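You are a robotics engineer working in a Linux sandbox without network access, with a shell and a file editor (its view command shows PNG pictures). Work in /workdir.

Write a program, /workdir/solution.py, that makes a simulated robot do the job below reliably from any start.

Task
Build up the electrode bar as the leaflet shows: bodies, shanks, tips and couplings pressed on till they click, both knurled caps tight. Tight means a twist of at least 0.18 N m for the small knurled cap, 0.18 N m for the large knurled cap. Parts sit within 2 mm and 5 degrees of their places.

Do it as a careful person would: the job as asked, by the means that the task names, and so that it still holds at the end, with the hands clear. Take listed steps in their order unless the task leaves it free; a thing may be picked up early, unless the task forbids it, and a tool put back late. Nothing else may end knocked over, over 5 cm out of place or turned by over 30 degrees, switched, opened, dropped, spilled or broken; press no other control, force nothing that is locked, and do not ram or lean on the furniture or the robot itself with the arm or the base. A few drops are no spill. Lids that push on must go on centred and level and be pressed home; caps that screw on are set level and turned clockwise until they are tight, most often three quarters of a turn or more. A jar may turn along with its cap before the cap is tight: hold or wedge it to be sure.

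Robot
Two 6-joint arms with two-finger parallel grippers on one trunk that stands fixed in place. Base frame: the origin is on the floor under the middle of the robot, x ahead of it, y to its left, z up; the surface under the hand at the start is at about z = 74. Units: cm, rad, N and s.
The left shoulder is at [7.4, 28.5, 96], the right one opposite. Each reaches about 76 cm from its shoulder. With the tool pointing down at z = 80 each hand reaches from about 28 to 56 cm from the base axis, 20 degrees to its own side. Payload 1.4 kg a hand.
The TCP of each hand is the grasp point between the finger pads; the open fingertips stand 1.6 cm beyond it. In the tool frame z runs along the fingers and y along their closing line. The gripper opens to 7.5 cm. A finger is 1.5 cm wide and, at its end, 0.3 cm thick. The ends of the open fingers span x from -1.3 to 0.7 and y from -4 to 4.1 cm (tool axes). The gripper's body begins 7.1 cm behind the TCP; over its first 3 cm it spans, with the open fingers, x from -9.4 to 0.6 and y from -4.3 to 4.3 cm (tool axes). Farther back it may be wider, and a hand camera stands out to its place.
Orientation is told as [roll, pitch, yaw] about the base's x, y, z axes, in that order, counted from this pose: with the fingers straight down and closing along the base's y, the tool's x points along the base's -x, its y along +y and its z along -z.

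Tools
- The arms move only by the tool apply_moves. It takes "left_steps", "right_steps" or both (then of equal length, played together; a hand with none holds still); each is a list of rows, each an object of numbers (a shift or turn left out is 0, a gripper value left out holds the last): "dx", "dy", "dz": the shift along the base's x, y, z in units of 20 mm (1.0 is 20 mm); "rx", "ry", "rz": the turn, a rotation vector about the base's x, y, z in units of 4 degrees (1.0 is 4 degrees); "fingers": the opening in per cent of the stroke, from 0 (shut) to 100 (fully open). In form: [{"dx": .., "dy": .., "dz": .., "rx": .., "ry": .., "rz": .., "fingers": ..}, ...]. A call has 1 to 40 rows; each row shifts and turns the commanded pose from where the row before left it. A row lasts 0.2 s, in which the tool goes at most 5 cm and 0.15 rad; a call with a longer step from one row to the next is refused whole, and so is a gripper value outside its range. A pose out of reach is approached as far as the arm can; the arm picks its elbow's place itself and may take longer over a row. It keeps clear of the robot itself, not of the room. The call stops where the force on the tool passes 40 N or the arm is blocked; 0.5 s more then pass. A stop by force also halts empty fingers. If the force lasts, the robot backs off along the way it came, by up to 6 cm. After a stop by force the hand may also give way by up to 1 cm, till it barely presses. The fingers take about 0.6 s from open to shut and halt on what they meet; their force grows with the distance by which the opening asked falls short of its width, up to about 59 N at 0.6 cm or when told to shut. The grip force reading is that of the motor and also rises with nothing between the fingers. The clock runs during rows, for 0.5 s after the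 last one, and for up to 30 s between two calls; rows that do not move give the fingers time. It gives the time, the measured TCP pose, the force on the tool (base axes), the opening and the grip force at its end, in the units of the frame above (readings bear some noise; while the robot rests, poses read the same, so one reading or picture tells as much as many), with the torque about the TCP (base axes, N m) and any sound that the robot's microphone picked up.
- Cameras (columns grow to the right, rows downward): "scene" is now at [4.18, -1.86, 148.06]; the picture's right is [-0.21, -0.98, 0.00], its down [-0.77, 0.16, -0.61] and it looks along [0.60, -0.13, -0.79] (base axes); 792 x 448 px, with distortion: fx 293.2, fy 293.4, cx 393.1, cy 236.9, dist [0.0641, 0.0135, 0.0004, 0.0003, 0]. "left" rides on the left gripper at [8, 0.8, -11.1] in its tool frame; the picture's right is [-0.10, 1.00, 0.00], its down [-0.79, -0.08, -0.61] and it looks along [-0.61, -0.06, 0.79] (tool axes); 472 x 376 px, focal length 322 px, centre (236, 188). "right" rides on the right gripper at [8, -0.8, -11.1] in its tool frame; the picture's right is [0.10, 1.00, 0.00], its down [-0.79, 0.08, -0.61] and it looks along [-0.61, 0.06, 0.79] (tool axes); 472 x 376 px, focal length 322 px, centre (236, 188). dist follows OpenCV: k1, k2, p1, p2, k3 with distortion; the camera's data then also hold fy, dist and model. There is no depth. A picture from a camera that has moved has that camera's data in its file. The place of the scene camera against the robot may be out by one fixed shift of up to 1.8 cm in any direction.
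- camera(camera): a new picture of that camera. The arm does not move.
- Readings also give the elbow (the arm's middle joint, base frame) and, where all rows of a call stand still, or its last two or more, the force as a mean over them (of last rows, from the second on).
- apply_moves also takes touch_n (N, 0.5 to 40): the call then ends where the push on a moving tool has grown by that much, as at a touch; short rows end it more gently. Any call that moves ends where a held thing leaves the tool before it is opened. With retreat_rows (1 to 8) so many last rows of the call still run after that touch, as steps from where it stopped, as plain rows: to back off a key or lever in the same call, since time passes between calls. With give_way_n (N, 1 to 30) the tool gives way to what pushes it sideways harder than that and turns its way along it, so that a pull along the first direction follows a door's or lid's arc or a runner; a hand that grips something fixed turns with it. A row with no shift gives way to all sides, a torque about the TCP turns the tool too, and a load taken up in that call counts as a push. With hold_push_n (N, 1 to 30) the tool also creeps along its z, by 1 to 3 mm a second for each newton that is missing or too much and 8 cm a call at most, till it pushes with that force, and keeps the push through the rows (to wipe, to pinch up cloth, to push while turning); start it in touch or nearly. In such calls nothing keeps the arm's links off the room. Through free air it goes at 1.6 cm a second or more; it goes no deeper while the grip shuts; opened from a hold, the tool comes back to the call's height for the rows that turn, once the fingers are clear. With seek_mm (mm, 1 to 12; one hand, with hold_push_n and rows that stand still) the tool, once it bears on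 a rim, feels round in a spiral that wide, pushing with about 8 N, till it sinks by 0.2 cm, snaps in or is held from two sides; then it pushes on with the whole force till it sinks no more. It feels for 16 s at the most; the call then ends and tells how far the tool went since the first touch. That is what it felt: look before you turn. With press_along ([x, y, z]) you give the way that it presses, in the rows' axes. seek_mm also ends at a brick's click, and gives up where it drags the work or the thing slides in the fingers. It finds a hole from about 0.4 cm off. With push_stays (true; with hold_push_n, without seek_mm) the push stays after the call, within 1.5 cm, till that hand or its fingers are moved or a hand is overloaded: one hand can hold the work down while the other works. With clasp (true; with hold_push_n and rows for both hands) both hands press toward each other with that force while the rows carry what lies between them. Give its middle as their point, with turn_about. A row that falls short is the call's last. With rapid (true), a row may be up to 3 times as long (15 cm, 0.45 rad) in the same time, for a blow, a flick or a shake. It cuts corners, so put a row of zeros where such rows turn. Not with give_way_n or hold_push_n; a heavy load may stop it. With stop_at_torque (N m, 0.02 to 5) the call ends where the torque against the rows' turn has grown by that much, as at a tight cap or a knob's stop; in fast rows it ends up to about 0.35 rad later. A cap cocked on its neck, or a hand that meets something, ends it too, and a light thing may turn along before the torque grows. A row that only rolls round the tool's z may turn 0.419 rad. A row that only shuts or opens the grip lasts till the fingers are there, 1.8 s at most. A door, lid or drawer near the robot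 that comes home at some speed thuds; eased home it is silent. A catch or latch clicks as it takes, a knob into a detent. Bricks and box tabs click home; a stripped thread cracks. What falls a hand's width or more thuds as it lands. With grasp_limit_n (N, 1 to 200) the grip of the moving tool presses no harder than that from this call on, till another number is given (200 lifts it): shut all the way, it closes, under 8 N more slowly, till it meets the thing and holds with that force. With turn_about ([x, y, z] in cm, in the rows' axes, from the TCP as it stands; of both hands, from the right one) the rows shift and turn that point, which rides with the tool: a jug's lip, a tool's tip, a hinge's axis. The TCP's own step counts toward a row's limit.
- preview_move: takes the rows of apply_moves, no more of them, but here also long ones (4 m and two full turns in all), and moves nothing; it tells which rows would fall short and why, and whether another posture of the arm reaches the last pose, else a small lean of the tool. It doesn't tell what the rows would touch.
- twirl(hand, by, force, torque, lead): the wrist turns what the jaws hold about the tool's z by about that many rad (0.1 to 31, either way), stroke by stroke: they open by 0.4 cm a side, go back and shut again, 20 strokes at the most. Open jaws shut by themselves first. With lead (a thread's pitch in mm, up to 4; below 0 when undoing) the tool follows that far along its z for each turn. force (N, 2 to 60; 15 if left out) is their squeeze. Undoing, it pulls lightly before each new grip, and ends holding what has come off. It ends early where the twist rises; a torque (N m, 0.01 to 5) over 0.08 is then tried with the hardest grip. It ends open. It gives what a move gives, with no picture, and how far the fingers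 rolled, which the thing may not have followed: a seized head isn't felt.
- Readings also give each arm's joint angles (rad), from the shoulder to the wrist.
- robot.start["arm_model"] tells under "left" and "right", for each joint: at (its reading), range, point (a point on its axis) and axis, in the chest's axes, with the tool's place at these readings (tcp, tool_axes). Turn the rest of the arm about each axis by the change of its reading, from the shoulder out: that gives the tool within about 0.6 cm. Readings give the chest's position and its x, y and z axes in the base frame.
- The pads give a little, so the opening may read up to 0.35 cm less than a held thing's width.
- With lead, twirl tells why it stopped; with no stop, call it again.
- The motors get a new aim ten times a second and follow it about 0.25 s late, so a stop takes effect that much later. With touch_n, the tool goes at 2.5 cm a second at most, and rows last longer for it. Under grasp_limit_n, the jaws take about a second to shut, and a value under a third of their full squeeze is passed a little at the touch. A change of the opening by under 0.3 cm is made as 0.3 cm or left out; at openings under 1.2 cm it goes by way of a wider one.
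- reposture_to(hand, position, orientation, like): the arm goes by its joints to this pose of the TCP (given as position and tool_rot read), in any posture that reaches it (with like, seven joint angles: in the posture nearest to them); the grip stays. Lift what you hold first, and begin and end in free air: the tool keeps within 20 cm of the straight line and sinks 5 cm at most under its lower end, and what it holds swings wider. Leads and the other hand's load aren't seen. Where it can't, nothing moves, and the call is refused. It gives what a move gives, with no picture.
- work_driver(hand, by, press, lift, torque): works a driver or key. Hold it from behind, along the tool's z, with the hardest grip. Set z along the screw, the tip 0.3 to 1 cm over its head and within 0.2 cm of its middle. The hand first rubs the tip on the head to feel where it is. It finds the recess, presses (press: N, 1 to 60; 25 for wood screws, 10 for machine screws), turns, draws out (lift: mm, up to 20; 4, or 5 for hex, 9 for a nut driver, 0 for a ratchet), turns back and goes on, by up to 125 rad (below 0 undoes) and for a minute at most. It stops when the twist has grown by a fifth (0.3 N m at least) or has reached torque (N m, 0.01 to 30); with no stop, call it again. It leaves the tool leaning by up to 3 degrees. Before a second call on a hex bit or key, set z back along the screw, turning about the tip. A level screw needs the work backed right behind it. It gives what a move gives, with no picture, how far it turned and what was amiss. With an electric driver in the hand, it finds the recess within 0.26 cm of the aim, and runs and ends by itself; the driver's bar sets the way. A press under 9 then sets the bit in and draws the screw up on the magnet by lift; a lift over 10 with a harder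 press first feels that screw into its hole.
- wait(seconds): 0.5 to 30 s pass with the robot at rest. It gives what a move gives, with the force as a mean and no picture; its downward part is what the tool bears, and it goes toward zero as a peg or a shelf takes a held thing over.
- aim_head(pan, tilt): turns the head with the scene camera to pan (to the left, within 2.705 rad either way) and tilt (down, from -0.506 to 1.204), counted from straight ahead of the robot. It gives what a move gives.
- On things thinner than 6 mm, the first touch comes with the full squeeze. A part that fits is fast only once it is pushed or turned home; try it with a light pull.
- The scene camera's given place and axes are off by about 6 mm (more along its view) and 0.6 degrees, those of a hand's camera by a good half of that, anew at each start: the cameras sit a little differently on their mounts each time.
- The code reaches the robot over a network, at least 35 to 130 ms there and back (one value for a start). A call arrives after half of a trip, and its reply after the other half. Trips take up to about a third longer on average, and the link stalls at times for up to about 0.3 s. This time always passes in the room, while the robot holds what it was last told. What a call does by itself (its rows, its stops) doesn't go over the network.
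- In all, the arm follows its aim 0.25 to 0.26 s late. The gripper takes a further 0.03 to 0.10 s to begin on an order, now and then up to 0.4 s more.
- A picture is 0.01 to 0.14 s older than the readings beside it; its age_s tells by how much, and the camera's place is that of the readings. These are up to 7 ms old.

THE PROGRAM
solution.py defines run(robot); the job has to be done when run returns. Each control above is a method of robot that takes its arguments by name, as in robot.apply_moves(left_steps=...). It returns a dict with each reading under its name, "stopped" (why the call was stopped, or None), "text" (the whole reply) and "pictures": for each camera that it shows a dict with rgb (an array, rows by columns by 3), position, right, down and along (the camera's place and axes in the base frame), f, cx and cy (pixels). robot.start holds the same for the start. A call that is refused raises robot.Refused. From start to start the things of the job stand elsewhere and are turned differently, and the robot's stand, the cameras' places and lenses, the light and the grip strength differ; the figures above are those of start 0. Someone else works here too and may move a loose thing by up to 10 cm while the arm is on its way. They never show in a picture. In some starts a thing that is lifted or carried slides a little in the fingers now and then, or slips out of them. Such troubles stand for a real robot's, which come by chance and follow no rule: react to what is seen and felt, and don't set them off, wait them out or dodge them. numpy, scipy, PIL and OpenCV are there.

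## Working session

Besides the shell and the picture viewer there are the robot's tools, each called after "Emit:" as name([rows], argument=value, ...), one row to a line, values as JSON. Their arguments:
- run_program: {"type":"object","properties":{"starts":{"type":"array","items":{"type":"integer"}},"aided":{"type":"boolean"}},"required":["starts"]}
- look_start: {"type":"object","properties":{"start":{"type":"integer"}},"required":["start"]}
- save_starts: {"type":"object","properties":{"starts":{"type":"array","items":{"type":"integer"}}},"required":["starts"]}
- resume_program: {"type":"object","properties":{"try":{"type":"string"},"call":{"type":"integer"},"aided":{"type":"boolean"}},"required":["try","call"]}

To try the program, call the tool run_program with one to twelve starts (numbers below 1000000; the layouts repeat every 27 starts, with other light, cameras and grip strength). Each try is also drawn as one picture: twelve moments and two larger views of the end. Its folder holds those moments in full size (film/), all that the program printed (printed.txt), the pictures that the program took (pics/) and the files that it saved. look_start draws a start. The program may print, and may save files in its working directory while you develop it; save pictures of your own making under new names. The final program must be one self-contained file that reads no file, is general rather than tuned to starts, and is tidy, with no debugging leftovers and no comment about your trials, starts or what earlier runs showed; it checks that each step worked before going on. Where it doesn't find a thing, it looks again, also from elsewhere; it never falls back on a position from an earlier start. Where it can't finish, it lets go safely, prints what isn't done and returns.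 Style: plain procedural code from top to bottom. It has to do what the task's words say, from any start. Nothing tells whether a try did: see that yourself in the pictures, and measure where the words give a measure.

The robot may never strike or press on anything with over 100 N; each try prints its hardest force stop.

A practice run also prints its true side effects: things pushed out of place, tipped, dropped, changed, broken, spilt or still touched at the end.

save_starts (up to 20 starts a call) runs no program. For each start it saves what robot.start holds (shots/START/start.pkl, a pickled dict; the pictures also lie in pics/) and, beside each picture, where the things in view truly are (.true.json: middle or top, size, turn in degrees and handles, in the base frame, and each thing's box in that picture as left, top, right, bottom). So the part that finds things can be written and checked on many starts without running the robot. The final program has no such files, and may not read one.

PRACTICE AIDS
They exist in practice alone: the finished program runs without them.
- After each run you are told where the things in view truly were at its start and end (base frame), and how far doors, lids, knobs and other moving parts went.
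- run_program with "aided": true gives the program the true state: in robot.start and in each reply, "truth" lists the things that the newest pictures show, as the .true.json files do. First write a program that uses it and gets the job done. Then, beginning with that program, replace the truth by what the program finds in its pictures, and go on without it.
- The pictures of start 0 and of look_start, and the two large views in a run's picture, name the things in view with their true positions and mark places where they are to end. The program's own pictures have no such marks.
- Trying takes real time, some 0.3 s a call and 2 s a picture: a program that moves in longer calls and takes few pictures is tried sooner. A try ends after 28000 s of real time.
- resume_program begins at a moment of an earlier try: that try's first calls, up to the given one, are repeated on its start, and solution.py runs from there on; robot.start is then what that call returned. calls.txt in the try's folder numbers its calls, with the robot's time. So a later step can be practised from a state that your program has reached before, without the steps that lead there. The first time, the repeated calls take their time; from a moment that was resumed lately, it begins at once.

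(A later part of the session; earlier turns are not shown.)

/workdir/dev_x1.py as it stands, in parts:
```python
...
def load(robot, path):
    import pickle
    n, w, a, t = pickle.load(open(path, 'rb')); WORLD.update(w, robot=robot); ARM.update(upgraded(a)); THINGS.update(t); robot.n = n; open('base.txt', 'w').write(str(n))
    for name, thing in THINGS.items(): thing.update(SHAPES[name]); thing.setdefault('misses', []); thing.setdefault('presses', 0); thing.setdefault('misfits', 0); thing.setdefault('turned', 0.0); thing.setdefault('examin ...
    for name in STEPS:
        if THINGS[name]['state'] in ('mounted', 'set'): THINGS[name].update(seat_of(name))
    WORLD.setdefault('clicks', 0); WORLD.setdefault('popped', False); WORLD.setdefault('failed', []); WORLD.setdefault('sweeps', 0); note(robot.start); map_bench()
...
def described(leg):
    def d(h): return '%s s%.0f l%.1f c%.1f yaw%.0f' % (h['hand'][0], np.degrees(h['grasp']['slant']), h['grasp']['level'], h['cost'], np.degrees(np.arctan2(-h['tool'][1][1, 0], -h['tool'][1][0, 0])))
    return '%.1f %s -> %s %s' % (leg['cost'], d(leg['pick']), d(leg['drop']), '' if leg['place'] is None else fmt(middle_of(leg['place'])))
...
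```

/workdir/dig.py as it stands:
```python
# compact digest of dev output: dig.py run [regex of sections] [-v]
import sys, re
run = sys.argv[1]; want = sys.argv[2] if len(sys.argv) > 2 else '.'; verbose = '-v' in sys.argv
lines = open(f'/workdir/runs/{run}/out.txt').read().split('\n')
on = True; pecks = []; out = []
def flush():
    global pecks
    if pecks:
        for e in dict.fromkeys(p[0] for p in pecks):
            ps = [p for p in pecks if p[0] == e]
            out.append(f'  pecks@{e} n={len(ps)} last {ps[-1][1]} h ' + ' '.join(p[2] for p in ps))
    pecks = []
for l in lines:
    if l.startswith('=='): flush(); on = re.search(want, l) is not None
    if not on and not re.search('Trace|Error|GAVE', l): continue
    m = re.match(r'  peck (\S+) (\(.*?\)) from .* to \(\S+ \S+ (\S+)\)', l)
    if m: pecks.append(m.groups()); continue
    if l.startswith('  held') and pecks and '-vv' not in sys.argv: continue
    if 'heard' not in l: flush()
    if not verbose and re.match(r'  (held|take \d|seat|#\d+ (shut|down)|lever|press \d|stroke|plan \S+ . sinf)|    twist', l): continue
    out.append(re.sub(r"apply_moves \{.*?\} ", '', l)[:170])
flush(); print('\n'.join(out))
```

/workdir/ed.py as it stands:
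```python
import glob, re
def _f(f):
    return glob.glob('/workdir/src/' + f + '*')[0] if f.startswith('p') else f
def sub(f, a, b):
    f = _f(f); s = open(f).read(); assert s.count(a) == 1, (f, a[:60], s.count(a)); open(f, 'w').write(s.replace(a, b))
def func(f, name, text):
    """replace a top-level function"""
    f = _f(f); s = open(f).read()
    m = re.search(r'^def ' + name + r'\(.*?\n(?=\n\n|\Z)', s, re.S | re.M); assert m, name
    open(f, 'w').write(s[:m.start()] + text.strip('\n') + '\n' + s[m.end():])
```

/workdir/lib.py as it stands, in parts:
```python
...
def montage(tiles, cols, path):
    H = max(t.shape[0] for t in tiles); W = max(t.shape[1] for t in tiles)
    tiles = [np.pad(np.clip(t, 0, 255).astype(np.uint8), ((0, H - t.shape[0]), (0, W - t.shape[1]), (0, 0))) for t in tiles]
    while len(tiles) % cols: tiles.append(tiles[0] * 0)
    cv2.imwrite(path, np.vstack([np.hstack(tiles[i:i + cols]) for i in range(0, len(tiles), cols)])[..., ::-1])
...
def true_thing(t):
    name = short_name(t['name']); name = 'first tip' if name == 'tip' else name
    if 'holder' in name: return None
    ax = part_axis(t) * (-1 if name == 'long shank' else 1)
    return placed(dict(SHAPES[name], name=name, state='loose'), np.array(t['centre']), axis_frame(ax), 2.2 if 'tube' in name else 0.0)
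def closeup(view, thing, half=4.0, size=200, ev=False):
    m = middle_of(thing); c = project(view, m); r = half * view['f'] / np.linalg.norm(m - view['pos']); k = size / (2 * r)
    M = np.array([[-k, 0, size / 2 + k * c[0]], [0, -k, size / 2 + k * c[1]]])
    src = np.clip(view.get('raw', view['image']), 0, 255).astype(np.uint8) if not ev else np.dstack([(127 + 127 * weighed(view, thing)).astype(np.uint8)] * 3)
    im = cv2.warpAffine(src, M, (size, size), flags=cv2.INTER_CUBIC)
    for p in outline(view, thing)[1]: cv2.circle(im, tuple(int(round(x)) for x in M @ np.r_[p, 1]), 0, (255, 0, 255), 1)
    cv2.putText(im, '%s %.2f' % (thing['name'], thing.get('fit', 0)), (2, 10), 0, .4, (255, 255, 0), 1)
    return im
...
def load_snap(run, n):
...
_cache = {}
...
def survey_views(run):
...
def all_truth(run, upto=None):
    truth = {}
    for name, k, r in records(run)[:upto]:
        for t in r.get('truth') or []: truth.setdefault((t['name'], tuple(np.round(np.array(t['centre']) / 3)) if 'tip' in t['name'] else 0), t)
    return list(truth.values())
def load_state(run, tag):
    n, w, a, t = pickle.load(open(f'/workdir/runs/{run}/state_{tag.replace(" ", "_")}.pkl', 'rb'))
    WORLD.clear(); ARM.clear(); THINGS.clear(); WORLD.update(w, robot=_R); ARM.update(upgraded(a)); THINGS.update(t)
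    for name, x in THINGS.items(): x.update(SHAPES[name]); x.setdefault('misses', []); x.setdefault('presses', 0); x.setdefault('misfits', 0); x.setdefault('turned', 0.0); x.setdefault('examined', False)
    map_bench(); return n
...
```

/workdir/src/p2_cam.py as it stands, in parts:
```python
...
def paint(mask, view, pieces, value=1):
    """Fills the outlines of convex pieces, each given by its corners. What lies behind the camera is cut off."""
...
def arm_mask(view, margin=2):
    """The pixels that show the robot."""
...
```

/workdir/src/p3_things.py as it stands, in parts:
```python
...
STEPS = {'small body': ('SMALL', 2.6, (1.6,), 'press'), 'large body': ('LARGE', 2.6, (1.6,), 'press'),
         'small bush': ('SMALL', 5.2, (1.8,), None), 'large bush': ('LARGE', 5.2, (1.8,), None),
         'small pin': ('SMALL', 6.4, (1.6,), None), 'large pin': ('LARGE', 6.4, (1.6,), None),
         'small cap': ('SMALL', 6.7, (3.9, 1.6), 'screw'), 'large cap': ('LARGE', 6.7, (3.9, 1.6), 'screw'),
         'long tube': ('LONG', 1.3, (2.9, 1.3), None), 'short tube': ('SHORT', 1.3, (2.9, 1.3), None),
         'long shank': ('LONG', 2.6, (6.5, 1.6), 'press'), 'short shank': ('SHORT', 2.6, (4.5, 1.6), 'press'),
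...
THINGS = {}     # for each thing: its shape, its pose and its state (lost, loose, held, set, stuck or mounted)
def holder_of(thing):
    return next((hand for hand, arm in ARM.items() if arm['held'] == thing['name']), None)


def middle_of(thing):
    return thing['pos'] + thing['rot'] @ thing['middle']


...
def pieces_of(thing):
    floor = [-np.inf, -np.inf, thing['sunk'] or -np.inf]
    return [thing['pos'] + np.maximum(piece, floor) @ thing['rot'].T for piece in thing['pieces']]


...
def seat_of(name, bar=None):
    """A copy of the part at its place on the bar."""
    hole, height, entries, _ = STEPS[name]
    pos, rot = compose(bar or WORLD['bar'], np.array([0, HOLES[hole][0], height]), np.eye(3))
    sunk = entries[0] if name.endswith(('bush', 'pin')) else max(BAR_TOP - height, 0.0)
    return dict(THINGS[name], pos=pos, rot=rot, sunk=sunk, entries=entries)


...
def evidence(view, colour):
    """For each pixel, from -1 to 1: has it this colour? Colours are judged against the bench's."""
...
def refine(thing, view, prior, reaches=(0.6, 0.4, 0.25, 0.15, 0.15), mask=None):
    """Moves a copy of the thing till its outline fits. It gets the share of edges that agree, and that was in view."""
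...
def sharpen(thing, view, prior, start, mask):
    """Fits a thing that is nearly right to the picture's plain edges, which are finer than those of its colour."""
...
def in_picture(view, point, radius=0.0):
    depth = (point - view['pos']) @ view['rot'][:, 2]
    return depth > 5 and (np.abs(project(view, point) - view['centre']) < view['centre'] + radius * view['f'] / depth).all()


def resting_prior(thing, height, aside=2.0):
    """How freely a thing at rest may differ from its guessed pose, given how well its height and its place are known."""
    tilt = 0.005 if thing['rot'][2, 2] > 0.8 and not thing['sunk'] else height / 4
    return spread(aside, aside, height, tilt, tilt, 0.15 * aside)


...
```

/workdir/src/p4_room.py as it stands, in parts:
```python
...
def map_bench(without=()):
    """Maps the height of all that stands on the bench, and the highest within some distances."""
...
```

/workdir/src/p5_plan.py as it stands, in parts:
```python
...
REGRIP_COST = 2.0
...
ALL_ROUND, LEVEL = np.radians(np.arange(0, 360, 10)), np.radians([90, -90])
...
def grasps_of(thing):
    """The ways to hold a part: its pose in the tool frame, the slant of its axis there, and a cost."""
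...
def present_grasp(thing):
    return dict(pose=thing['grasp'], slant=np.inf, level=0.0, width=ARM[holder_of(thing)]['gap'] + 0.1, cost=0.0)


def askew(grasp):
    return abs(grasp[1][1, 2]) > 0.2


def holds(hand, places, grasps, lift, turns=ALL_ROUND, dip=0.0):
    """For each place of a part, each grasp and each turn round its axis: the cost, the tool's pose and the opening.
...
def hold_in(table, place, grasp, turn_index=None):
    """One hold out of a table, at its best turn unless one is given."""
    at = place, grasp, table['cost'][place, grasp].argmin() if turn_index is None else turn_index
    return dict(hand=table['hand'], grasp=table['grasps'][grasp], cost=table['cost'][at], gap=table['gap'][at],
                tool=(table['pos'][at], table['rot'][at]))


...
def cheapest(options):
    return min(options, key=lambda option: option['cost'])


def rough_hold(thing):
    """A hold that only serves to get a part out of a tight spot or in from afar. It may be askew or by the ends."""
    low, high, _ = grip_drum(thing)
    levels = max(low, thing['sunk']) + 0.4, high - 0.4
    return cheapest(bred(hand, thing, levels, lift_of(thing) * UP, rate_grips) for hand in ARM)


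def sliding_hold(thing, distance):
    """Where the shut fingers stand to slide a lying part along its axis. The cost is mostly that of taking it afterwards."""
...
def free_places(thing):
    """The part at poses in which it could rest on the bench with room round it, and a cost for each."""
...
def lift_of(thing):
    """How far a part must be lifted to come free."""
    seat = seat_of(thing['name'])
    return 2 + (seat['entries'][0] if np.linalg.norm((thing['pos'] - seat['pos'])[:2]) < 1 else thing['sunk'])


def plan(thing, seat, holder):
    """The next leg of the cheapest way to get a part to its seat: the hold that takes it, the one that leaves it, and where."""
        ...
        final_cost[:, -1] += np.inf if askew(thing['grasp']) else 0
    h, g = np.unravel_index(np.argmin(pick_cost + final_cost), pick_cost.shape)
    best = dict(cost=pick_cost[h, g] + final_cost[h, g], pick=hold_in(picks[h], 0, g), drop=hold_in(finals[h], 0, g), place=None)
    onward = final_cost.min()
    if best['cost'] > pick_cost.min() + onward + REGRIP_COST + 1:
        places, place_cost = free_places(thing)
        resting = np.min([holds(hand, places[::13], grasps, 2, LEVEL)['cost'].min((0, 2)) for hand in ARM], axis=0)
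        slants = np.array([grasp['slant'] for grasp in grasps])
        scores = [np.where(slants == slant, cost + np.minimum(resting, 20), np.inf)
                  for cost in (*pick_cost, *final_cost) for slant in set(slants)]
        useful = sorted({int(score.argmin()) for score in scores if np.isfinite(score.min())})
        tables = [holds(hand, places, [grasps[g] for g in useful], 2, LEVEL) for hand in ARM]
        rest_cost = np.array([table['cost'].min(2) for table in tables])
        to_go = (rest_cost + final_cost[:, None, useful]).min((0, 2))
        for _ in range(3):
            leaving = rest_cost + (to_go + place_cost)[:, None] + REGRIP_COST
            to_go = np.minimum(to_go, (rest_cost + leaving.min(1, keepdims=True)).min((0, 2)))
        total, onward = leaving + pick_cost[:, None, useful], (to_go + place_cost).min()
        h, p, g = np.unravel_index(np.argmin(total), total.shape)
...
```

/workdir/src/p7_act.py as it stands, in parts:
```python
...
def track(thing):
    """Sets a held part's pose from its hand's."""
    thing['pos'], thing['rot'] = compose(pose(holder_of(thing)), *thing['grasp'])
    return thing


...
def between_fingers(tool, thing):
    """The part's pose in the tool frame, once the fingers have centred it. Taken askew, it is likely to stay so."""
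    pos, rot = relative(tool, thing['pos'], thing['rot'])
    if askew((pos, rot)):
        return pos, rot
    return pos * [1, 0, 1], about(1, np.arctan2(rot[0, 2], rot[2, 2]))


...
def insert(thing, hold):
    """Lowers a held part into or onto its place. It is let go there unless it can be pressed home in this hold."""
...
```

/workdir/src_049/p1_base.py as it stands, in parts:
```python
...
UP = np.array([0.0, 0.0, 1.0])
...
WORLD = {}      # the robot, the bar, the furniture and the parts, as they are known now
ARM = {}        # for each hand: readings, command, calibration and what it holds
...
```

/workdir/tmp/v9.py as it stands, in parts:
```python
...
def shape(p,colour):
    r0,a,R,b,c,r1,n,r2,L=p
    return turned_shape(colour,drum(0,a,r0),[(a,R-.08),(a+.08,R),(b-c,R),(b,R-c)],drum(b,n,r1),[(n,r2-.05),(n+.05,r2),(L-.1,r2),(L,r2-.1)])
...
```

```bash
cd /workdir && cp -r src src_050 && python3 - <<'E'
from ed import *
sub('p5',"""        scores = [np.where(slants == slant, cost + np.minimum(resting, 20), np.inf)
                  for cost in (*pick_cost, *final_cost) for slant in set(slants)]
""","""        scores = [np.where(slants == slant, cost, np.inf) for slant in set(slants)
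                  for cost in (*(np.vstack([pick_cost, final_cost]) + np.minimum(resting, 20)), resting)]
""")
E
cat > tmp/pl.py <<'E'
import sys,time; sys.path.insert(0,'/workdir')
from lib import *
for run,n in (('051_start25',926),('051_start52',734)):
    view,th=load_snap(run,n); th=THINGS[th['name']]
    th['state']='held'; track(th)
    t=time.time(); leg=plan(th,seat_of(th['name']),holder_of(th)); print(run,described(leg),time.time()-t)
    for k in range(4):
        if leg['place'] is None: break
        ARM[leg['drop']['hand']]['held']=None
        th.update(pos=leg['place']['pos'],rot=leg['place']['rot'],state='loose')
        t=time.time(); leg=plan(th,seat_of(th['name']),None); print('   ',described(leg),time.time()-t)
E
python3 tmp/pl.py
```

```text
051_start25 16.7 l sinf l0.0 c0.4 yaw-29 -> l sinf l0.0 c1.9 yaw-60 (60.0 6.00 75.1) 0.5785660743713379
  bred rate_grips left cost 0.1 reach 1.17 room 1.30 depth 0.61 width 2.1 (-60.0 40.3 3.22) (4.30 -0.11 0.61)
  bred rate_grips right cost 1.9 reach 0.84 room 1.00 depth 0.53 width 2.2 (-60.3 -2.67 32.8) (4.08 -0.21 0.53)
    0.1 l snan l4.3 c0.1 yaw-63 -> l s138 l3.8 c1.0 yaw-60 (42.0 -24.0 75.1) 4.255975008010864
    5.3 r s-90 l3.8 c0.2 yaw120 -> r s-90 l3.8 c0.2 yaw-60 (42.0 -24.0 75.1) 0.5190410614013672
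    1.7 r s-48 l3.8 c0.9 yaw-60 -> r s-48 l3.8 c0.8 yaw160  0.32651519775390625
051_start52 16.4 l sinf l0.0 c0.4 yaw-28 -> l sinf l0.0 c1.6 yaw-60 (60.0 6.00 75.1) 0.41020989418029785
  bred rate_grips left cost 0.1 reach 1.12 room 1.30 depth 0.61 width 2.2 (-60.0 40.4 1.15) (3.90 -0.13 0.61)
  bred rate_grips right cost 2.3 reach 0.77 room 0.83 depth 0.49 width 2.2 (-60.2 -3.54 32.1) (3.27 -0.14 0.49)
    0.1 l snan l3.9 c0.1 yaw-61 -> l s138 l5.1 c1.5 yaw-60 (42.0 -24.0 75.1) 3.8032610416412354
    5.3 r s-90 l3.8 c0.2 yaw120 -> r s-90 l3.8 c0.2 yaw-60 (42.0 -24.0 75.1) 0.486452579498291
    1.7 r s-48 l3.8 c0.9 yaw-60 -> r s-48 l3.8 c0.8 yaw160  0.3399379253387451
```

```bash
cd /workdir && python3 - <<'E'
from ed import *
func('p5','plan','''
def costs_onward(thing, grasps, pick_cost, final_cost):
    """Free places for a part, the cost of getting it from each to its seat, and the grasps that matter on the way."""
    places, place_cost = free_places(thing)
    resting = np.min([holds(hand, places[::13], grasps, 2, LEVEL)['cost'].min((0, 2)) for hand in ARM], axis=0)
    slants = np.array([grasp['slant'] for grasp in grasps])
    scores = [np.where(slants == slant, cost, np.inf) for slant in set(slants)
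              for cost in (*(np.vstack([pick_cost, final_cost]) + np.minimum(resting, 20)), resting)]
    useful = sorted({int(score.argmin()) for score in scores if np.isfinite(score.min())})
    tables = [holds(hand, places, [grasps[g] for g in useful], 2, LEVEL) for hand in ARM]
    rest_cost = np.array([table['cost'].min(2) for table in tables])
    to_go = (rest_cost + final_cost[:, None, useful]).min((0, 2))
    for _ in range(3):
        leaving = rest_cost + (to_go + place_cost)[:, None] + REGRIP_COST
        to_go = np.minimum(to_go, (rest_cost + leaving.min(1, keepdims=True)).min((0, 2)))
    return places, to_go + place_cost + REGRIP_COST, useful, tables


def makeshift(thing, places, onward):
    """The best way to get a part out of a tight spot, by a rough hold or by sliding it."""
    hold = rough_hold(thing)
    options = [dict(cost=np.inf)]
    if np.isfinite(hold['cost']):
        grasp = dict(hold['grasp'], pose=between_fingers(hold['tool'], thing), slant=np.inf, cost=0.0)
        leaving = holds(hold['hand'], places, [grasp], 2, LEVEL)['cost'][:, 0].min(1) + onward
        options.append(dict(cost=hold['cost'] + min(leaving.min(), onward.min() + 15) + 2, pick=hold))
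    for distance in (6, -6) if hold['cost'] > 9 and abs(thing['rot'][2, 2]) < 0.3 else ():
        push = sliding_hold(thing, distance)
        options.append(dict(cost=push['cost'] + onward.min() + 3, pick=push))
    return cheapest(options)


def plan(thing, seat, holder):
    """The next leg of the cheapest way to get a part to its seat: the hold that takes it, the one that leaves it, and where."""
    map_bench([thing['name']])
    grasps = grasps_of(thing) + ([present_grasp(thing)] if holder else [])
    picks = [holds(hand, [thing], grasps, lift_of(thing)) for hand in ARM]
    rise, dip = (0.0, 0.4) if STEPS[thing['name']][3] else (0.5, 0.4) if 'tube' in thing['name'] else (0.4, 0.0)
    finals = [holds(hand, [dict(seat, pos=seat['pos'] + rise * UP)], grasps, seat['entries'][0] + 1.5, dip=dip) for hand in ARM]
    pick_cost, final_cost = (np.array([table['cost'][0].min(1) for table in tables]) for tables in (picks, finals))
    if holder:
        pick_cost[:] = np.inf
        pick_cost[list(ARM).index(holder), -1] = 0
        final_cost[:, -1] += np.inf if askew(thing['grasp']) else 0
    h, g = np.unravel_index(np.argmin(pick_cost + final_cost), pick_cost.shape)
    best = dict(cost=pick_cost[h, g] + final_cost[h, g], pick=hold_in(picks[h], 0, g), drop=hold_in(finals[h], 0, g), place=None)
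    if best['cost'] < min(pick_cost.min(), 5) + final_cost.min() + REGRIP_COST + 1:
        return best
    places, onward, useful, tables = costs_onward(thing, grasps, pick_cost, final_cost)
    total = np.array([table['cost'].min(2) for table in tables]) + onward[:, None] + pick_cost[:, None, useful]
    h, p, g = np.unravel_index(np.argmin(total), total.shape)
    if total[h, p, g] < best['cost']:
        best = dict(cost=total[h, p, g], pick=hold_in(picks[h], 0, useful[g]), drop=hold_in(tables[h], p, g), place=places[p])
    if not holder and best['cost'] > onward.min() + 6:
        best.update(cheapest([best, makeshift(thing, places, onward)]))
    return best
''')
E
cat >> tmp/pl.py <<'E'
for run in ('051_start25','051_start52'):
    load_state(run,'short tube'); th=THINGS['long shank']
    for k in range(5):
        t=time.time(); leg=plan(th,seat_of(th['name']),None); print('   ',described(leg),time.time()-t)
        if leg['place'] is None: break
        th.update(pos=leg['place']['pos'],rot=leg['place']['rot'],state='loose')
E
python3 tmp/pl.py
```

```text
051_start25 16.7 l sinf l0.0 c0.4 yaw-29 -> l sinf l0.0 c1.9 yaw-60 (60.0 6.00 75.1) 0.5829899311065674
  bred rate_grips left cost 0.1 reach 1.17 room 1.30 depth 0.61 width 2.1 (-60.0 40.3 3.22) (4.30 -0.11 0.61)
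  bred rate_grips right cost 1.9 reach 0.84 room 1.00 depth 0.53 width 2.2 (-60.3 -2.67 32.8) (4.08 -0.21 0.53)
    12.4 l s138 l3.8 c2.3 yaw-60 -> l s138 l3.8 c1.0 yaw-60 (42.0 -24.0 75.1) 3.939066171646118
    5.3 r s-90 l3.8 c0.2 yaw120 -> r s-90 l3.8 c0.2 yaw-60 (42.0 -24.0 75.1) 0.5322036743164062
    1.7 r s-48 l3.8 c0.9 yaw-60 -> r s-48 l3.8 c0.8 yaw160  0.34270358085632324
051_start52 16.4 l sinf l0.0 c0.4 yaw-28 -> l sinf l0.0 c1.6 yaw-60 (60.0 6.00 75.1) 0.43328046798706055
  bred rate_grips left cost 0.1 reach 1.12 room 1.30 depth 0.61 width 2.2 (-60.0 40.4 1.15) (3.90 -0.13 0.61)
  bred rate_grips right cost 2.3 reach 0.77 room 0.83 depth 0.49 width 2.2 (-60.2 -3.54 32.1) (3.27 -0.14 0.49)
    11.8 l s138 l5.1 c1.3 yaw-60 -> l s138 l5.1 c1.5 yaw-60 (42.0 -24.0 75.1) 4.138743162155151
    5.3 r s-90 l3.8 c0.2 yaw120 -> r s-90 l3.8 c0.2 yaw-60 (42.0 -24.0 75.1) 0.5337080955505371
    1.7 r s-48 l3.8 c0.9 yaw-60 -> r s-48 l3.8 c0.8 yaw160  0.3588292598724365
  bred rate_grips left cost 0.0 reach 1.27 room 0.71 depth 0.72 width 2.2 (-28.7 30.0 -0.27) (4.06 -0.22 0.77)
  bred rate_grips right cost 5.0 reach 0.51 room 0.50 depth 0.35 width 2.1 (-28.3 4.27 41.7) (2.00 0.11 0.35)
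    11.4 l s138 l3.8 c1.3 yaw-29 -> l s138 l3.8 c1.0 yaw-60 (42.0 -24.0 75.1) 4.684360504150391
    5.3 r s-90 l3.8 c0.2 yaw120 -> r s-90 l3.8 c0.2 yaw-60 (42.0 -24.0 75.1) 0.567241907119751
    1.7 r s-48 l3.8 c0.9 yaw-60 -> r s-48 l3.8 c0.8 yaw160  0.3557264804840088
  bred rate_grips left cost 0.0 reach 1.02 room 0.92 depth 0.59 width 2.2 (-28.3 27.3 -0.69) (4.01 -0.09 0.69)
  bred rate_grips right cost 4.8 reach 0.60 room 0.40 depth 0.33 width 2.1 (-28.4 6.73 42.5) (3.49 0.14 0.33)
    11.6 l s138 l3.8 c1.4 yaw-28 -> l s138 l3.8 c1.0 yaw-60 (42.0 -24.0 75.1) 4.7356650829315186
    5.3 r s-90 l3.8 c0.2 yaw120 -> r s-90 l3.8 c0.2 yaw-60 (42.0 -24.0 75.1) 0.5380189418792725
    1.7 r s-48 l3.8 c0.9 yaw-60 -> r s-48 l3.8 c0.8 yaw160  0.3719971179962158
```

```bash
cd /workdir && python3 dig.py 051_start23 'large pin' -v | cut -c1-200 | head -50; python3 dig.py 051_start50 'large pin' -v | cut -c1-200 | head -120
```

```text
left 4 (0.05 1.01 -0.04 -0.45 -0.37 -1.38) (0.08 -0.58) (8.60 0.75 -11.5)
right 4 (0.48 0.52 0.18 6.09 -0.70 3.96) (0.28 -0.31) (7.81 -0.57 -10.5)
bar (48.0 9.17 74.0) (0.00 0.00 -0.13) lost []
== large pin t 584.6
  examine (47.2 -10.2 76.1) fit 0.21 seen 1.00 lead 1.00 T[-0.61 -1.13 1.19 t0/79] #377
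  examine (56.4 -12.8 76.1) fit 0.22 seen 0.35 lead 1.00 T[8.60 -3.72 1.19 t0/79] #389
  examine (56.4 -12.8 76.1) fit 0.21 seen 0.35 lead 1.00 T[8.60 -3.72 1.19 t0/79] #392
  examine (56.4 -12.8 76.1) fit 0.27 seen 0.35 lead 1.00 T[8.60 -3.72 1.19 t0/79] #395
  examine (43.0 33.9 77.6) fit 0.00 seen 1.00 lead 0.00 T[-4.79 43.05 2.67 t102/79] #400
  review lost large pin T[12.31 30.63 -0.13 t101/79] #403
  examine (60.6 21.2 74.8) fit 0.82 seen 0.45 lead 0.10 T[12.83 30.25 -0.13 t101/79] #403
  examine (60.6 21.2 74.8) fit 0.73 seen 0.45 lead 0.07 T[12.79 30.27 -0.13 t101/79] #406
  examine (60.6 21.2 74.8) fit 0.73 seen 0.45 lead 0.08 T[12.79 30.26 -0.13 t101/79] #409
  bred rate_grips left cost 20.1 reach 2.16 room -0.34 depth 0.30 width 1.7 (56.8 0.71 -33.6) (2.24 0.05 0.30)
  bred rate_grips right cost 47.9 reach 0.05 room -0.44 depth 0.03 width 1.8 (90.4 49.9 -39.2) (2.26 0.19 0.03)
  plan inf l s0 l4.0 cinf yaw145 -> l s0 l4.0 c2.3 yaw-140 
  TROUBLE there is no way to bring the large pin to its place 409
  bred rate_grips left cost 20.5 reach 2.19 room -0.32 depth 0.27 width 1.7 (51.9 2.54 -35.6) (2.38 0.03 0.27)
  bred rate_grips right cost 53.7 reach 0.16 room -0.60 depth -0.20 width 1.8 (89.7 50.3 -39.1) (2.33 0.26 -0.20)
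  plan inf l s0 l4.0 cinf yaw145 -> l s0 l4.0 c2.3 yaw-140 
  TROUBLE there is no way to bring the large pin to its place 409
  bred rate_grips left cost 20.3 reach 2.28 room -0.32 depth 0.29 width 1.7 (52.2 3.69 -36.0) (2.27 0.11 0.29)
  bred rate_grips right cost 48.8 reach -0.10 room -0.42 depth -0.04 width 1.7 (85.2 51.4 -35.3) (2.25 0.36 -0.04)
  plan inf l s0 l4.0 cinf yaw145 -> l s0 l4.0 c2.3 yaw-140 
  TROUBLE there is no way to bring the large pin to its place 409
  bred rate_grips left cost 20.3 reach 2.42 room -0.31 depth 0.31 width 1.6 (50.0 6.71 -37.5) (2.30 0.13 0.31)
  bred rate_grips right cost 48.1 reach -0.03 room -0.43 depth 0.05 width 1.8 (90.6 49.7 -38.6) (2.24 0.30 0.05)
  plan inf l s0 l4.0 cinf yaw145 -> l s0 l4.0 c2.3 yaw-140 
  TROUBLE there is no way to bring the large pin to its place 409
  bred rate_grips left cost 20.3 reach 2.29 room -0.33 depth 0.30 width 1.7 (55.3 3.07 -34.8) (2.24 0.05 0.30)
  bred rate_grips right cost 48.5 reach -0.05 room -0.44 depth 0.18 width 1.8 (90.5 50.4 -38.8) (2.24 0.32 0.21)
  plan inf l s0 l4.0 cinf yaw145 -> l s0 l4.0 c2.3 yaw-140 
  TROUBLE there is no way to bring the large pin to its place 409
  bred rate_grips left cost 20.4 reach 2.12 room -0.31 depth 0.29 width 1.7 (49.2 2.71 -36.3) (2.35 0.11 0.29)
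  bred rate_grips right cost 54.9 reach -0.16 room -0.47 depth 0.13 width 1.8 (90.3 50.7 -38.5) (2.43 0.37 0.14)
  plan inf l s0 l4.0 cinf yaw145 -> l s0 l4.0 c2.3 yaw-140 
  TROUBLE there is no way to bring the large pin to its place 409
  bred rate_grips left cost 20.4 reach 2.28 room -0.32 depth 0.29 width 1.7 (53.3 3.61 -35.4) (2.27 0.09 0.29)
  bred rate_grips right cost 48.4 reach 0.05 room -0.48 depth 0.05 width 1.8 (90.2 50.5 -39.3) (2.32 0.29 0.05)
  plan inf l s0 l4.0 cinf yaw145 -> l s0 l4.0 c2.3 yaw-140 
  TROUBLE there is no way to bring the large pin to its place 409
  bred rate_grips left cost 20.6 reach 2.52 room -0.32 depth 0.27 width 1.7 (53.9 7.74 -36.0) (2.26 0.08 0.27)
  bred rate_grips right cost 52.8 reach -0.10 room -0.46 depth -0.15 width 1.7 (85.2 50.7 -35.5) (2.28 0.27 -0.15)
  plan inf l s0 l4.0 cinf yaw145 -> l s0 l4.0 c2.3 yaw-140 
  TROUBLE there is no way to bring the large pin to its place 409
  bred rate_grips left cost 20.6 reach 2.32 room -0.31 depth 0.26 width 1.7 (55.8 -0.03 -37.3) (2.24 -0.18 0.26)
  bred rate_grips right cost 52.0 reach -0.00 room -0.49 depth -0.17 width 1.8 (86.1 50.5 -36.3) (2.24 0.24 -0.17)
  plan inf l s0 l4.0 cinf yaw145 -> l s0 l4.0 c2.3 yaw-140 
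  TROUBLE there is no way to bring the large pin to its place 409
Stopped: there is no way to bring the large pin to its place
left 4 (-0.00 0.84 0.05 -0.17 -0.31 -1.14) (-0.21 -0.50) (8.07 0.63 -10.8)
right 4 (0.44 0.39 -0.11 6.44 -0.70 3.54) (0.29 -0.37) (8.03 -0.88 -10.9)
bar (48.0 9.22 74.0) (0.00 0.00 0.13) lost []
== large pin t 620.9
  review lost large pin T[5.60 34.69 1.18 t0/79] #375
  examine (53.4 25.6 76.1) fit 0.05 seen 0.85 lead 1.00 T[5.60 34.69 1.18 t0/79] #375
  examine (58.9 -10.6 76.1) fit 0.30 seen 0.65 lead 1.00 T[11.06 -1.48 1.20 t0/79] #386
  examine (44.4 -17.0 76.1) fit 0.64 seen 0.46 lead 1.00 T[-3.37 -7.91 1.19 t0/79] #395
  plan 4.8 r s40 l3.7 c3.3 yaw20 -> r s40 l3.7 c1.6 yaw0 
  take 0.00 0.29 (-0.04 0.11 -0.01) T[-3.42 -7.80 1.18 t0/79] #400
  TROUBLE the large pin isn't between the fingers 400
  examine (44.4 -17.0 76.1) fit 0.85 seen 0.18 lead 1.00 T[-3.37 -7.91 1.19 t0/79] #404
  examine (44.6 -17.2 76.1) fit 0.61 seen 0.50 lead 1.00 T[-3.19 -8.14 1.19 t0/79] #407
  plan 5.3 r s-25 l3.7 c3.4 yaw-100 -> r s-25 l3.7 c1.9 yaw-70 
  take 0.55 0.29 (-0.12 0.06 -0.00) T[-3.30 -8.07 1.18 t0/79] #411
  TROUBLE the large pin isn't between the fingers 411
  examine (44.5 -17.1 76.1) fit 0.62 seen 0.47 lead 1.00 T[-3.34 -8.02 1.19 t0/79] #415
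  plan 5.3 r s-25 l3.7 c3.4 yaw110 -> r s-25 l3.7 c1.9 yaw-70 
  take 0.56 0.36 (-0.13 -0.01 0.02) T[-3.47 -8.03 1.21 t0/79] #419
  TROUBLE the large pin isn't between the fingers 419
  examine (44.5 -17.2 76.1) fit 0.67 seen 0.49 lead 1.00 T[-3.28 -8.08 1.18 t0/79] #423
  plan 5.3 l s40 l4.0 c3.1 yaw-80 -> l s40 l4.0 c2.2 yaw0 
  take 0.51 0.47 (-0.16 0.01 -0.50) T[-3.44 -8.07 0.68 t0/79] #428
  TROUBLE the large pin isn't between the fingers 428
  examine (44.4 -17.0 76.1) fit 0.61 seen 0.48 lead 1.00 T[-3.38 -7.93 1.18 t0/79] #432
  plan 5.4 r s-25 l3.7 c3.5 yaw-40 -> r s-25 l3.7 c1.9 yaw-70 
  take 0.56 0.42 (-0.15 -0.03 -0.01) T[-3.53 -7.96 1.17 t0/79] #436
  TROUBLE the large pin isn't between the fingers 436
  examine (44.4 -17.0 76.1) fit 0.53 seen 0.47 lead 1.00 T[-3.36 -7.85 1.18 t0/79] #440
  plan 5.4 r s40 l4.0 c3.2 yaw100 -> r s40 l4.0 c2.2 yaw0 
  take 0.35 0.38 (-0.02 -0.05 -0.03) T[-3.39 -7.90 1.16 t0/79] #444
  TROUBLE the large pin isn't between the fingers 444
  examine (44.4 -17.0 76.1) fit 0.36 seen 0.42 lead 1.00 T[-3.36 -7.85 1.18 t0/79] #448
  review lost large pin T[7.39 25.50 -0.12 t101/79] #462
  examine (55.2 16.4 74.8) fit 0.00 seen 0.58 lead 0.00 T[7.39 25.50 -0.12 t101/79] #462
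  examine (56.6 -9.79 74.8) fit 0.60 seen 0.58 lead 0.06 T[8.84 -0.69 -0.12 t102/79] #472
  examine (57.0 -9.9 74.6) fit 0.54 seen 0.58 lead 0.03 T[9.18 -0.83 -0.29 t95/79] #475
  examine (57.2 -9.9 74.6) fit 0.55 seen 0.58 lead 0.05 T[9.39 -0.82 -0.26 t94/79] #478
  bred rate_grips left cost 30.6 reach 1.87 room -0.47 depth 0.13 width 1.6 (-17.8 46.4 -42.4) (2.28 0.36 0.13)
  bred rate_grips right cost 6.1 reach 0.45 room 0.02 depth 0.53 width 4.2 (75.7 18.8 2.04) (2.47 0.37 0.15)
  plan 6.1 r snan l2.5 c6.1 yaw75 -> l s0 l4.0 c2.3 yaw-140 
  take 0.00 0.00 (0.00 0.00 0.00) T[9.39 -0.82 -0.26 t94/79] #482
  #495 shut 4.18 err (0.86 0.96 1.82) 2.9deg gap 0.0
  TROUBLE the fingers didn't close on the large pin 498
  examine (50.5 -12.0 76.1) fit 0.54 seen 0.34 lead 1.00 T[3.00 -3.62 1.07 t0/75] #505
  examine (50.6 -12.9 75.2) fit 0.56 seen 0.34 lead 1.00 T[3.06 -4.47 0.24 t0/75] #508
  examine (50.6 -12.8 75.3) fit 0.53 seen 0.34 lead 1.00 T[3.07 -4.36 0.34 t0/75] #511
  review lost large pin T[10.84 24.42 -0.23 t101/75] #521
  examine (58.3 16.0 74.8) fit 0.41 seen 0.32 lead 0.26 T[10.84 24.42 -0.23 t79/75] #521
  examine (58.3 16.0 74.8) fit 0.30 seen 0.37 lead 0.13 T[10.84 24.42 -0.23 t79/75] #524
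  examine (58.3 16.0 74.8) fit 0.31 seen 0.37 lead 0.15 T[10.84 24.42 -0.23 t79/75] #527
  examine (53.0 29.5 75.6) fit 0.67 seen 0.46 lead 0.01 T[5.51 37.90 0.59 t102/75] #536
  examine (53.0 29.5 74.8) fit 0.61 seen 0.27 lead 0.04 T[5.51 37.90 -0.22 t102/75] #539
  examine (53.0 29.5 74.8) fit 0.61 seen 0.27 lead 0.04 T[5.51 37.90 -0.22 t102/75] #542
  examine (26.9 63.5 74.8) fit 0.02 seen 1.00 lead 0.01 T[-20.55 71.91 -0.23 t101/75] #545
  examine (33.7 70.9 74.8) fit 0.31 seen 1.00 lead 0.03 T[-13.78 79.28 -0.23 t79/75] #548
  examine (41.9 32.0 74.8) fit 0.70 seen 0.43 lead 0.09 T[-5.56 40.35 -0.23 t102/75] #592
  examine (41.9 31.7 74.9) fit 0.64 seen 0.44 lead 0.09 T[-5.65 40.10 -0.09 t102/75] #595
  examine (41.9 31.6 74.9) fit 0.56 seen 0.48 lead 0.03 T[-5.58 40.01 -0.13 t102/75] #598
  bred rate_grips left cost 29.6 reach 0.93 room -0.42 depth 0.19 width 2.0 (57.7 0.00 -44.3) (3.22 -0.52 0.20)
  bred rate_grips right cost 29.3 reach 1.14 room -0.49 depth 0.21 width 1.7 (91.3 49.6 -45.8) (2.24 0.29 0.21)
  plan inf l s0 l4.0 cinf yaw173 -> l s0 l4.0 c2.3 yaw-140 
  TROUBLE there is no way to bring the large pin to its place 598
  bred rate_grips left cost 30.0 reach 0.74 room -0.44 depth 0.18 width 1.9 (65.4 -3.00 -45.8) (2.80 -0.52 0.18)
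  bred rate_grips right cost 29.3 reach 1.13 room -0.49 depth 0.21 width 1.7 (92.0 48.9 -45.8) (2.24 0.29 0.21)
  plan inf l s0 l4.0 cinf yaw173 -> l s0 l4.0 c2.3 yaw-140 
  TROUBLE there is no way to bring the large pin to its place 598
Stopped: there is no way to bring the large pin to its place
Not done: large pin, small cap, large cap, long tube, short tube, long shank, short shank, first tip, second tip, blue coupling, red coupling
```

```bash
cd /workdir && cat > tmp/pv.py <<'E'
import sys,time; sys.path.insert(0,'/workdir')
from lib import *
run=sys.argv[1]
views,truth=survey_views(run)
t=[t for t in all_truth(run,300) if t['name']=='large ceramic pin'][0]; print(t)
th=true_thing(t); THINGS['large pin']['state']='lost'
th=dict(THINGS['large pin'],**{k:th[k] for k in ('pos','rot','sunk')})
tiles=[]
for v in views:
    if in_picture(v,middle_of(th),-1):
        f=refine(th,v,resting_prior(th,0.15)); print(v['n'],v['name'],'%.0f'%np.linalg.norm(v['pos']-middle_of(th)),f['fit'],f['seen'])
        tiles+=[closeup(v,f,5,240),closeup(v,f,5,240,True)]
montage(tiles[:24],6,'tmp/m.png')
E
python3 tmp/pv.py 051_start23
```

```text
{'name': 'large ceramic pin', 'centre': [47.8, -9.1, 74.9], 'size': [1.7, 1.7, 4.2], 'yaw': 1.0, 'tilt': 79, 'foot_top_z': [73.4, 76.5]}
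7 left 40 0.15384615384615385 0.8666666666666667
11 left 45 0.0 0.0
15 left 46 0.0 0.0
26 left 78 0.0 0.0
44 left 44 0.0 0.0
48 right 34 0.2727272727272727 1.0
52 right 28 0.15 1.0
56 right 32 0.1076923076923077 1.0
60 right 32 0.1794871794871795 0.7090909090909091
73 right 39 0.23809523809523808 1.0
79 right 39 0.37209302325581395 1.0
```

View /workdir/tmp/m.png

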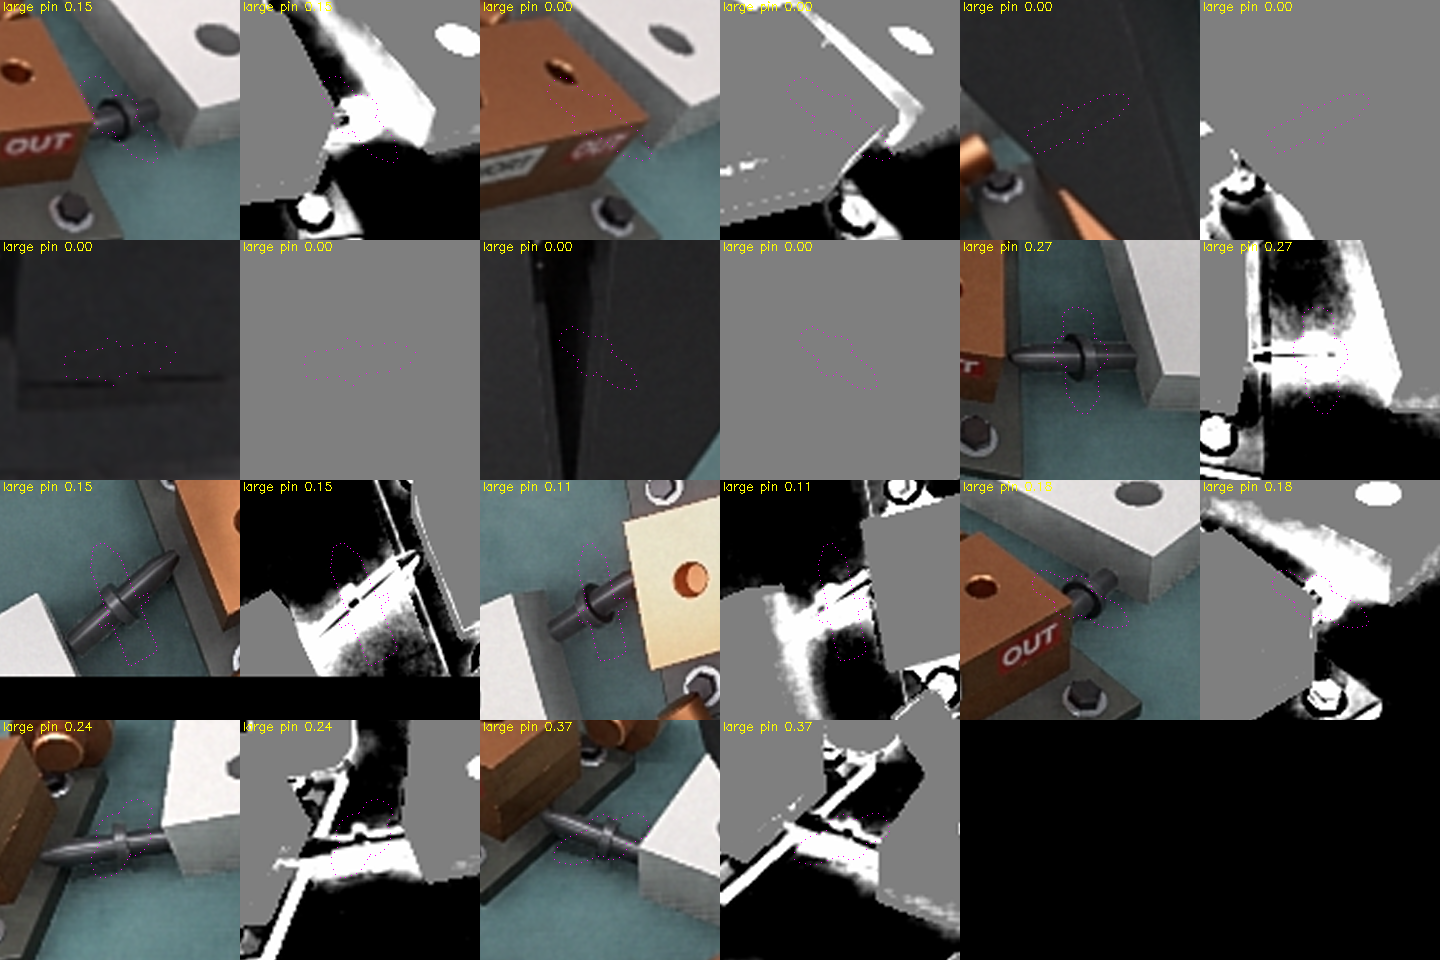

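```bash
cd /workdir && ls runs | cut -d_ -f1 | sort | uniq -c | tail -12 | tr '\n' ' '; du -sh runs; cat > tmp/pinstat.py <<'E'
import re,glob,sys
import numpy as np
rows=[]
for f in sorted(glob.glob('/workdir/runs/04[5-9]_start*/out.txt')+glob.glob('/workdir/runs/05*_start*/out.txt')):
    sec=''
    for l in open(f):
        if l.startswith('=='): sec=' '.join(l.split()[1:3])
        m=re.match(r'\s+examine .* fit (\S+) seen (\S+) lead (\S+) T\[(\S+) (\S+) (\S+)',l)
        if m: rows.append((sec,f.split('/')[-2],*map(float,m.groups())))
for kind in ('pin','bush','cap','body','shank','tip','coupling','tube'):
    R=[r for r in rows if kind in r[0] and r[2]>.5 and r[3]>.4]
    good=np.array([r[2] for r in R if np.hypot(r[5],r[6])<1.5]); bad=[(r[1][4:],r[2],r[3]) for r in R if np.hypot(r[5],r[6])>=1.5]
    print(kind,len(good),np.sort(good)[:10],np.median(good),'bad',len(bad),bad[:30] if kind!='pin' else sorted(b[1] for b in bad))
E
python3 tmp/pinstat.py
```

```text
      1 040       1 041       1 042       1 043       1 044       1 045       1 046      12 047      12 048      12 049      12 050       8 051 15G	runs
pin 93 [0.56 0.59 0.64 0.64 0.64 0.65 0.67 0.67 0.68 0.69] 0.94 bad 16 [0.53, 0.54, 0.55, 0.56, 0.6, 0.61, 0.61, 0.62, 0.64, 0.64, 0.67, 0.67, 0.7, 0.73, 0.73, 0.82]
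bush 110 [0.76 0.77 0.84 0.84 0.85 0.86 0.86 0.87 0.87 0.88] 1.0 bad 0 []
cap 89 [0.67 0.67 0.7  0.76 0.78 0.79 0.79 0.8  0.8  0.81] 0.89 bad 0 []
body 163 [0.74 0.76 0.77 0.79 0.8  0.81 0.81 0.83 0.83 0.84] 0.94 bad 0 []
shank 145 [0.62 0.75 0.87 0.89 0.89 0.9  0.9  0.9  0.91 0.91] 0.99 bad 0 []
tip 80 [0.64 0.66 0.75 0.75 0.81 0.83 0.87 0.89 0.89 0.89] 0.99 bad 0 []
coupling 143 [0.75 0.78 0.8  0.81 0.82 0.83 0.86 0.86 0.88 0.88] 0.97 bad 0 []
tube 79 [0.54 0.54 0.55 0.56 0.57 0.57 0.58 0.6  0.62 0.63] 0.89 bad 0 []
```

```bash
cd /workdir && cat > tmp/pin2.py <<'E'
import sys,re; sys.path.insert(0,'/workdir')
from lib import *
import lib
rows=[]
for f in sorted(glob.glob('/workdir/runs/04[7-9]_start*/out.txt')+glob.glob('/workdir/runs/05*_start*/out.txt')):
    sec=''
    for l in open(f):
        if l.startswith('=='): sec=' '.join(l.split()[1:3])
        m=re.match(r'\s+examine .* fit (\S+) seen (\S+) lead (\S+) T\[(\S+) (\S+) (\S+).*#(\d+)',l)
        if m and 'pin' in sec: rows.append((f.split('/')[-2],*map(float,m.groups())))
tiles=[];out=[]
for run,fit,seen,lead,x,y,z,n in rows:
    if not(fit>.5 and seen>.4): continue
    good=np.hypot(x,y)<1.5
    if len(lib._cache)>1: lib._cache.clear()
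    view,th=load_snap(run,int(n))
    out.append((run,int(n),good,fit,seen,view,th,dict(WORLD,robot=None),dict(ARM),dict(THINGS)))
pickle.dump(out,open('tmp/pins.pkl','wb'))
E
python3 tmp/pin2.py; cat > tmp/pin3.py <<'E'
import sys,re; sys.path.insert(0,'/workdir')
from lib import *
tiles=[]
for run,n,good,fit,seen,view,th,w,a,t in sorted(pickle.load(open('tmp/pins.pkl','rb')),key=lambda r:(r[2],r[3])):
    WORLD.update(w); ARM.update(a); THINGS.update(t)
    prior=resting_prior(th,0.2,0.3)
    r=refine(th,view,prior); s=sharpen(r,view,prior,th,arm_mask(view))
    area=paint(np.zeros(view['image'].shape[:2],np.uint8),view,pieces_of(r))>0
    if not good or fit<0.85:
        print(run[4:],n,good,'%.2f %.2f | %.2f %.2f sharp %.2f %.2f inside %.2f'%(fit,seen,r['fit'],r['seen'],s['fit'],s['seen'],evidence(view,'ceramic')[area].mean()))
        tiles+=[closeup(view,r,3.5,160)]
montage(tiles[:48],8,'tmp/m.png')
E
python3 tmp/pin3.py
```

```text
start50 440 False 0.53 0.47 | 0.53 0.47 sharp 0.47 1.00 inside -0.67
start50 475 False 0.54 0.58 | 0.32 0.55 sharp 0.46 0.52 inside -0.72
start50 478 False 0.55 0.58 | 0.60 0.48 sharp 0.63 0.37 inside -0.50
start50 598 False 0.56 0.48 | 0.40 0.43 sharp 0.60 0.46 inside -0.92
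start50 472 False 0.60 0.58 | 0.58 0.58 sharp 0.32 0.57 inside -0.30
start50 407 False 0.61 0.50 | 0.59 0.49 sharp 0.35 1.00 inside -0.69
start50 432 False 0.61 0.48 | 0.61 0.48 sharp 0.41 1.00 inside -0.66
start50 415 False 0.62 0.47 | 0.64 0.46 sharp 0.37 1.00 inside -0.69
start50 395 False 0.64 0.46 | 0.64 0.46 sharp 0.44 1.00 inside -0.68
start50 595 False 0.64 0.44 | 0.57 0.43 sharp 0.57 0.47 inside -0.89
start50 423 False 0.67 0.49 | 0.67 0.49 sharp 0.39 1.00 inside -0.67
start50 536 False 0.67 0.46 | 0.67 0.46 sharp 0.65 0.48 inside -0.12
start50 592 False 0.70 0.43 | 0.68 0.43 sharp 0.68 0.47 inside -0.84
start23 406 False 0.73 0.45 | 0.63 0.48 sharp 0.59 1.00 inside -0.41
start23 409 False 0.73 0.45 | 0.64 0.14 sharp 0.37 1.00 inside -0.94
start23 403 False 0.82 0.45 | 0.80 0.45 sharp 0.38 1.00 inside -0.66
start86 301 True 0.56 1.00 | 0.50 1.00 sharp 0.82 1.00 inside 0.88
start41 340 True 0.59 1.00 | 0.60 1.00 sharp 0.71 1.00 inside -0.51
start41 343 True 0.64 1.00 | 0.70 1.00 sharp 0.81 1.00 inside -0.43
start86 298 True 0.64 1.00 | 0.64 1.00 sharp 0.77 1.00 inside 0.95
start89 297 True 0.64 1.00 | 0.64 1.00 sharp 0.75 1.00 inside -0.37
start62 291 True 0.65 1.00 | 0.67 1.00 sharp 0.84 1.00 inside -0.27
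start59 335 True 0.67 1.00 | 0.67 1.00 sharp 0.77 1.00 inside 0.93
start24 324 True 0.67 1.00 | 0.68 1.00 sharp 0.81 1.00 inside 0.52
start59 332 True 0.68 1.00 | 0.66 1.00 sharp 0.79 1.00 inside 0.95
start45 267 True 0.69 1.00 | 0.69 1.00 sharp 0.89 1.00 inside 0.94
start95 284 True 0.69 1.00 | 0.74 1.00 sharp 0.70 1.00 inside -0.55
start89 300 True 0.70 1.00 | 0.75 1.00 sharp 0.94 1.00 inside 0.21
start95 281 True 0.71 1.00 | 0.71 1.00 sharp 0.81 1.00 inside -0.16
start62 294 True 0.72 1.00 | 0.72 1.00 sharp 0.89 1.00 inside 0.25
start59 304 True 0.74 0.88 | 0.78 0.88 sharp 0.82 1.00 inside 0.92
start86 273 True 0.79 0.95 | 0.80 0.95 sharp 0.89 1.00 inside 0.85
start51 363 True 0.81 1.00 | 0.79 1.00 sharp 0.92 1.00 inside 0.62
start61 410 True 0.82 0.86 | 0.82 0.86 sharp 0.95 0.86 inside 0.84
start94 302 True 0.82 1.00 | 0.83 1.00 sharp 0.96 1.00 inside 0.63
start61 413 True 0.83 0.99 | 0.84 1.00 sharp 0.97 1.00 inside 0.88
start115 353 True 0.83 0.80 | 0.77 0.82 sharp 0.89 0.82 inside 0.61
start56 339 True 0.84 1.00 | 0.83 1.00 sharp 0.96 1.00 inside 0.55
start55 385 True 0.84 1.00 | 0.83 1.00 sharp 0.91 1.00 inside 0.68
start88 446 True 0.84 1.00 | 0.85 1.00 sharp 0.98 1.00 inside 0.87
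start85 324 True 0.84 1.00 | 0.84 1.00 sharp 0.93 1.00 inside 0.84
```

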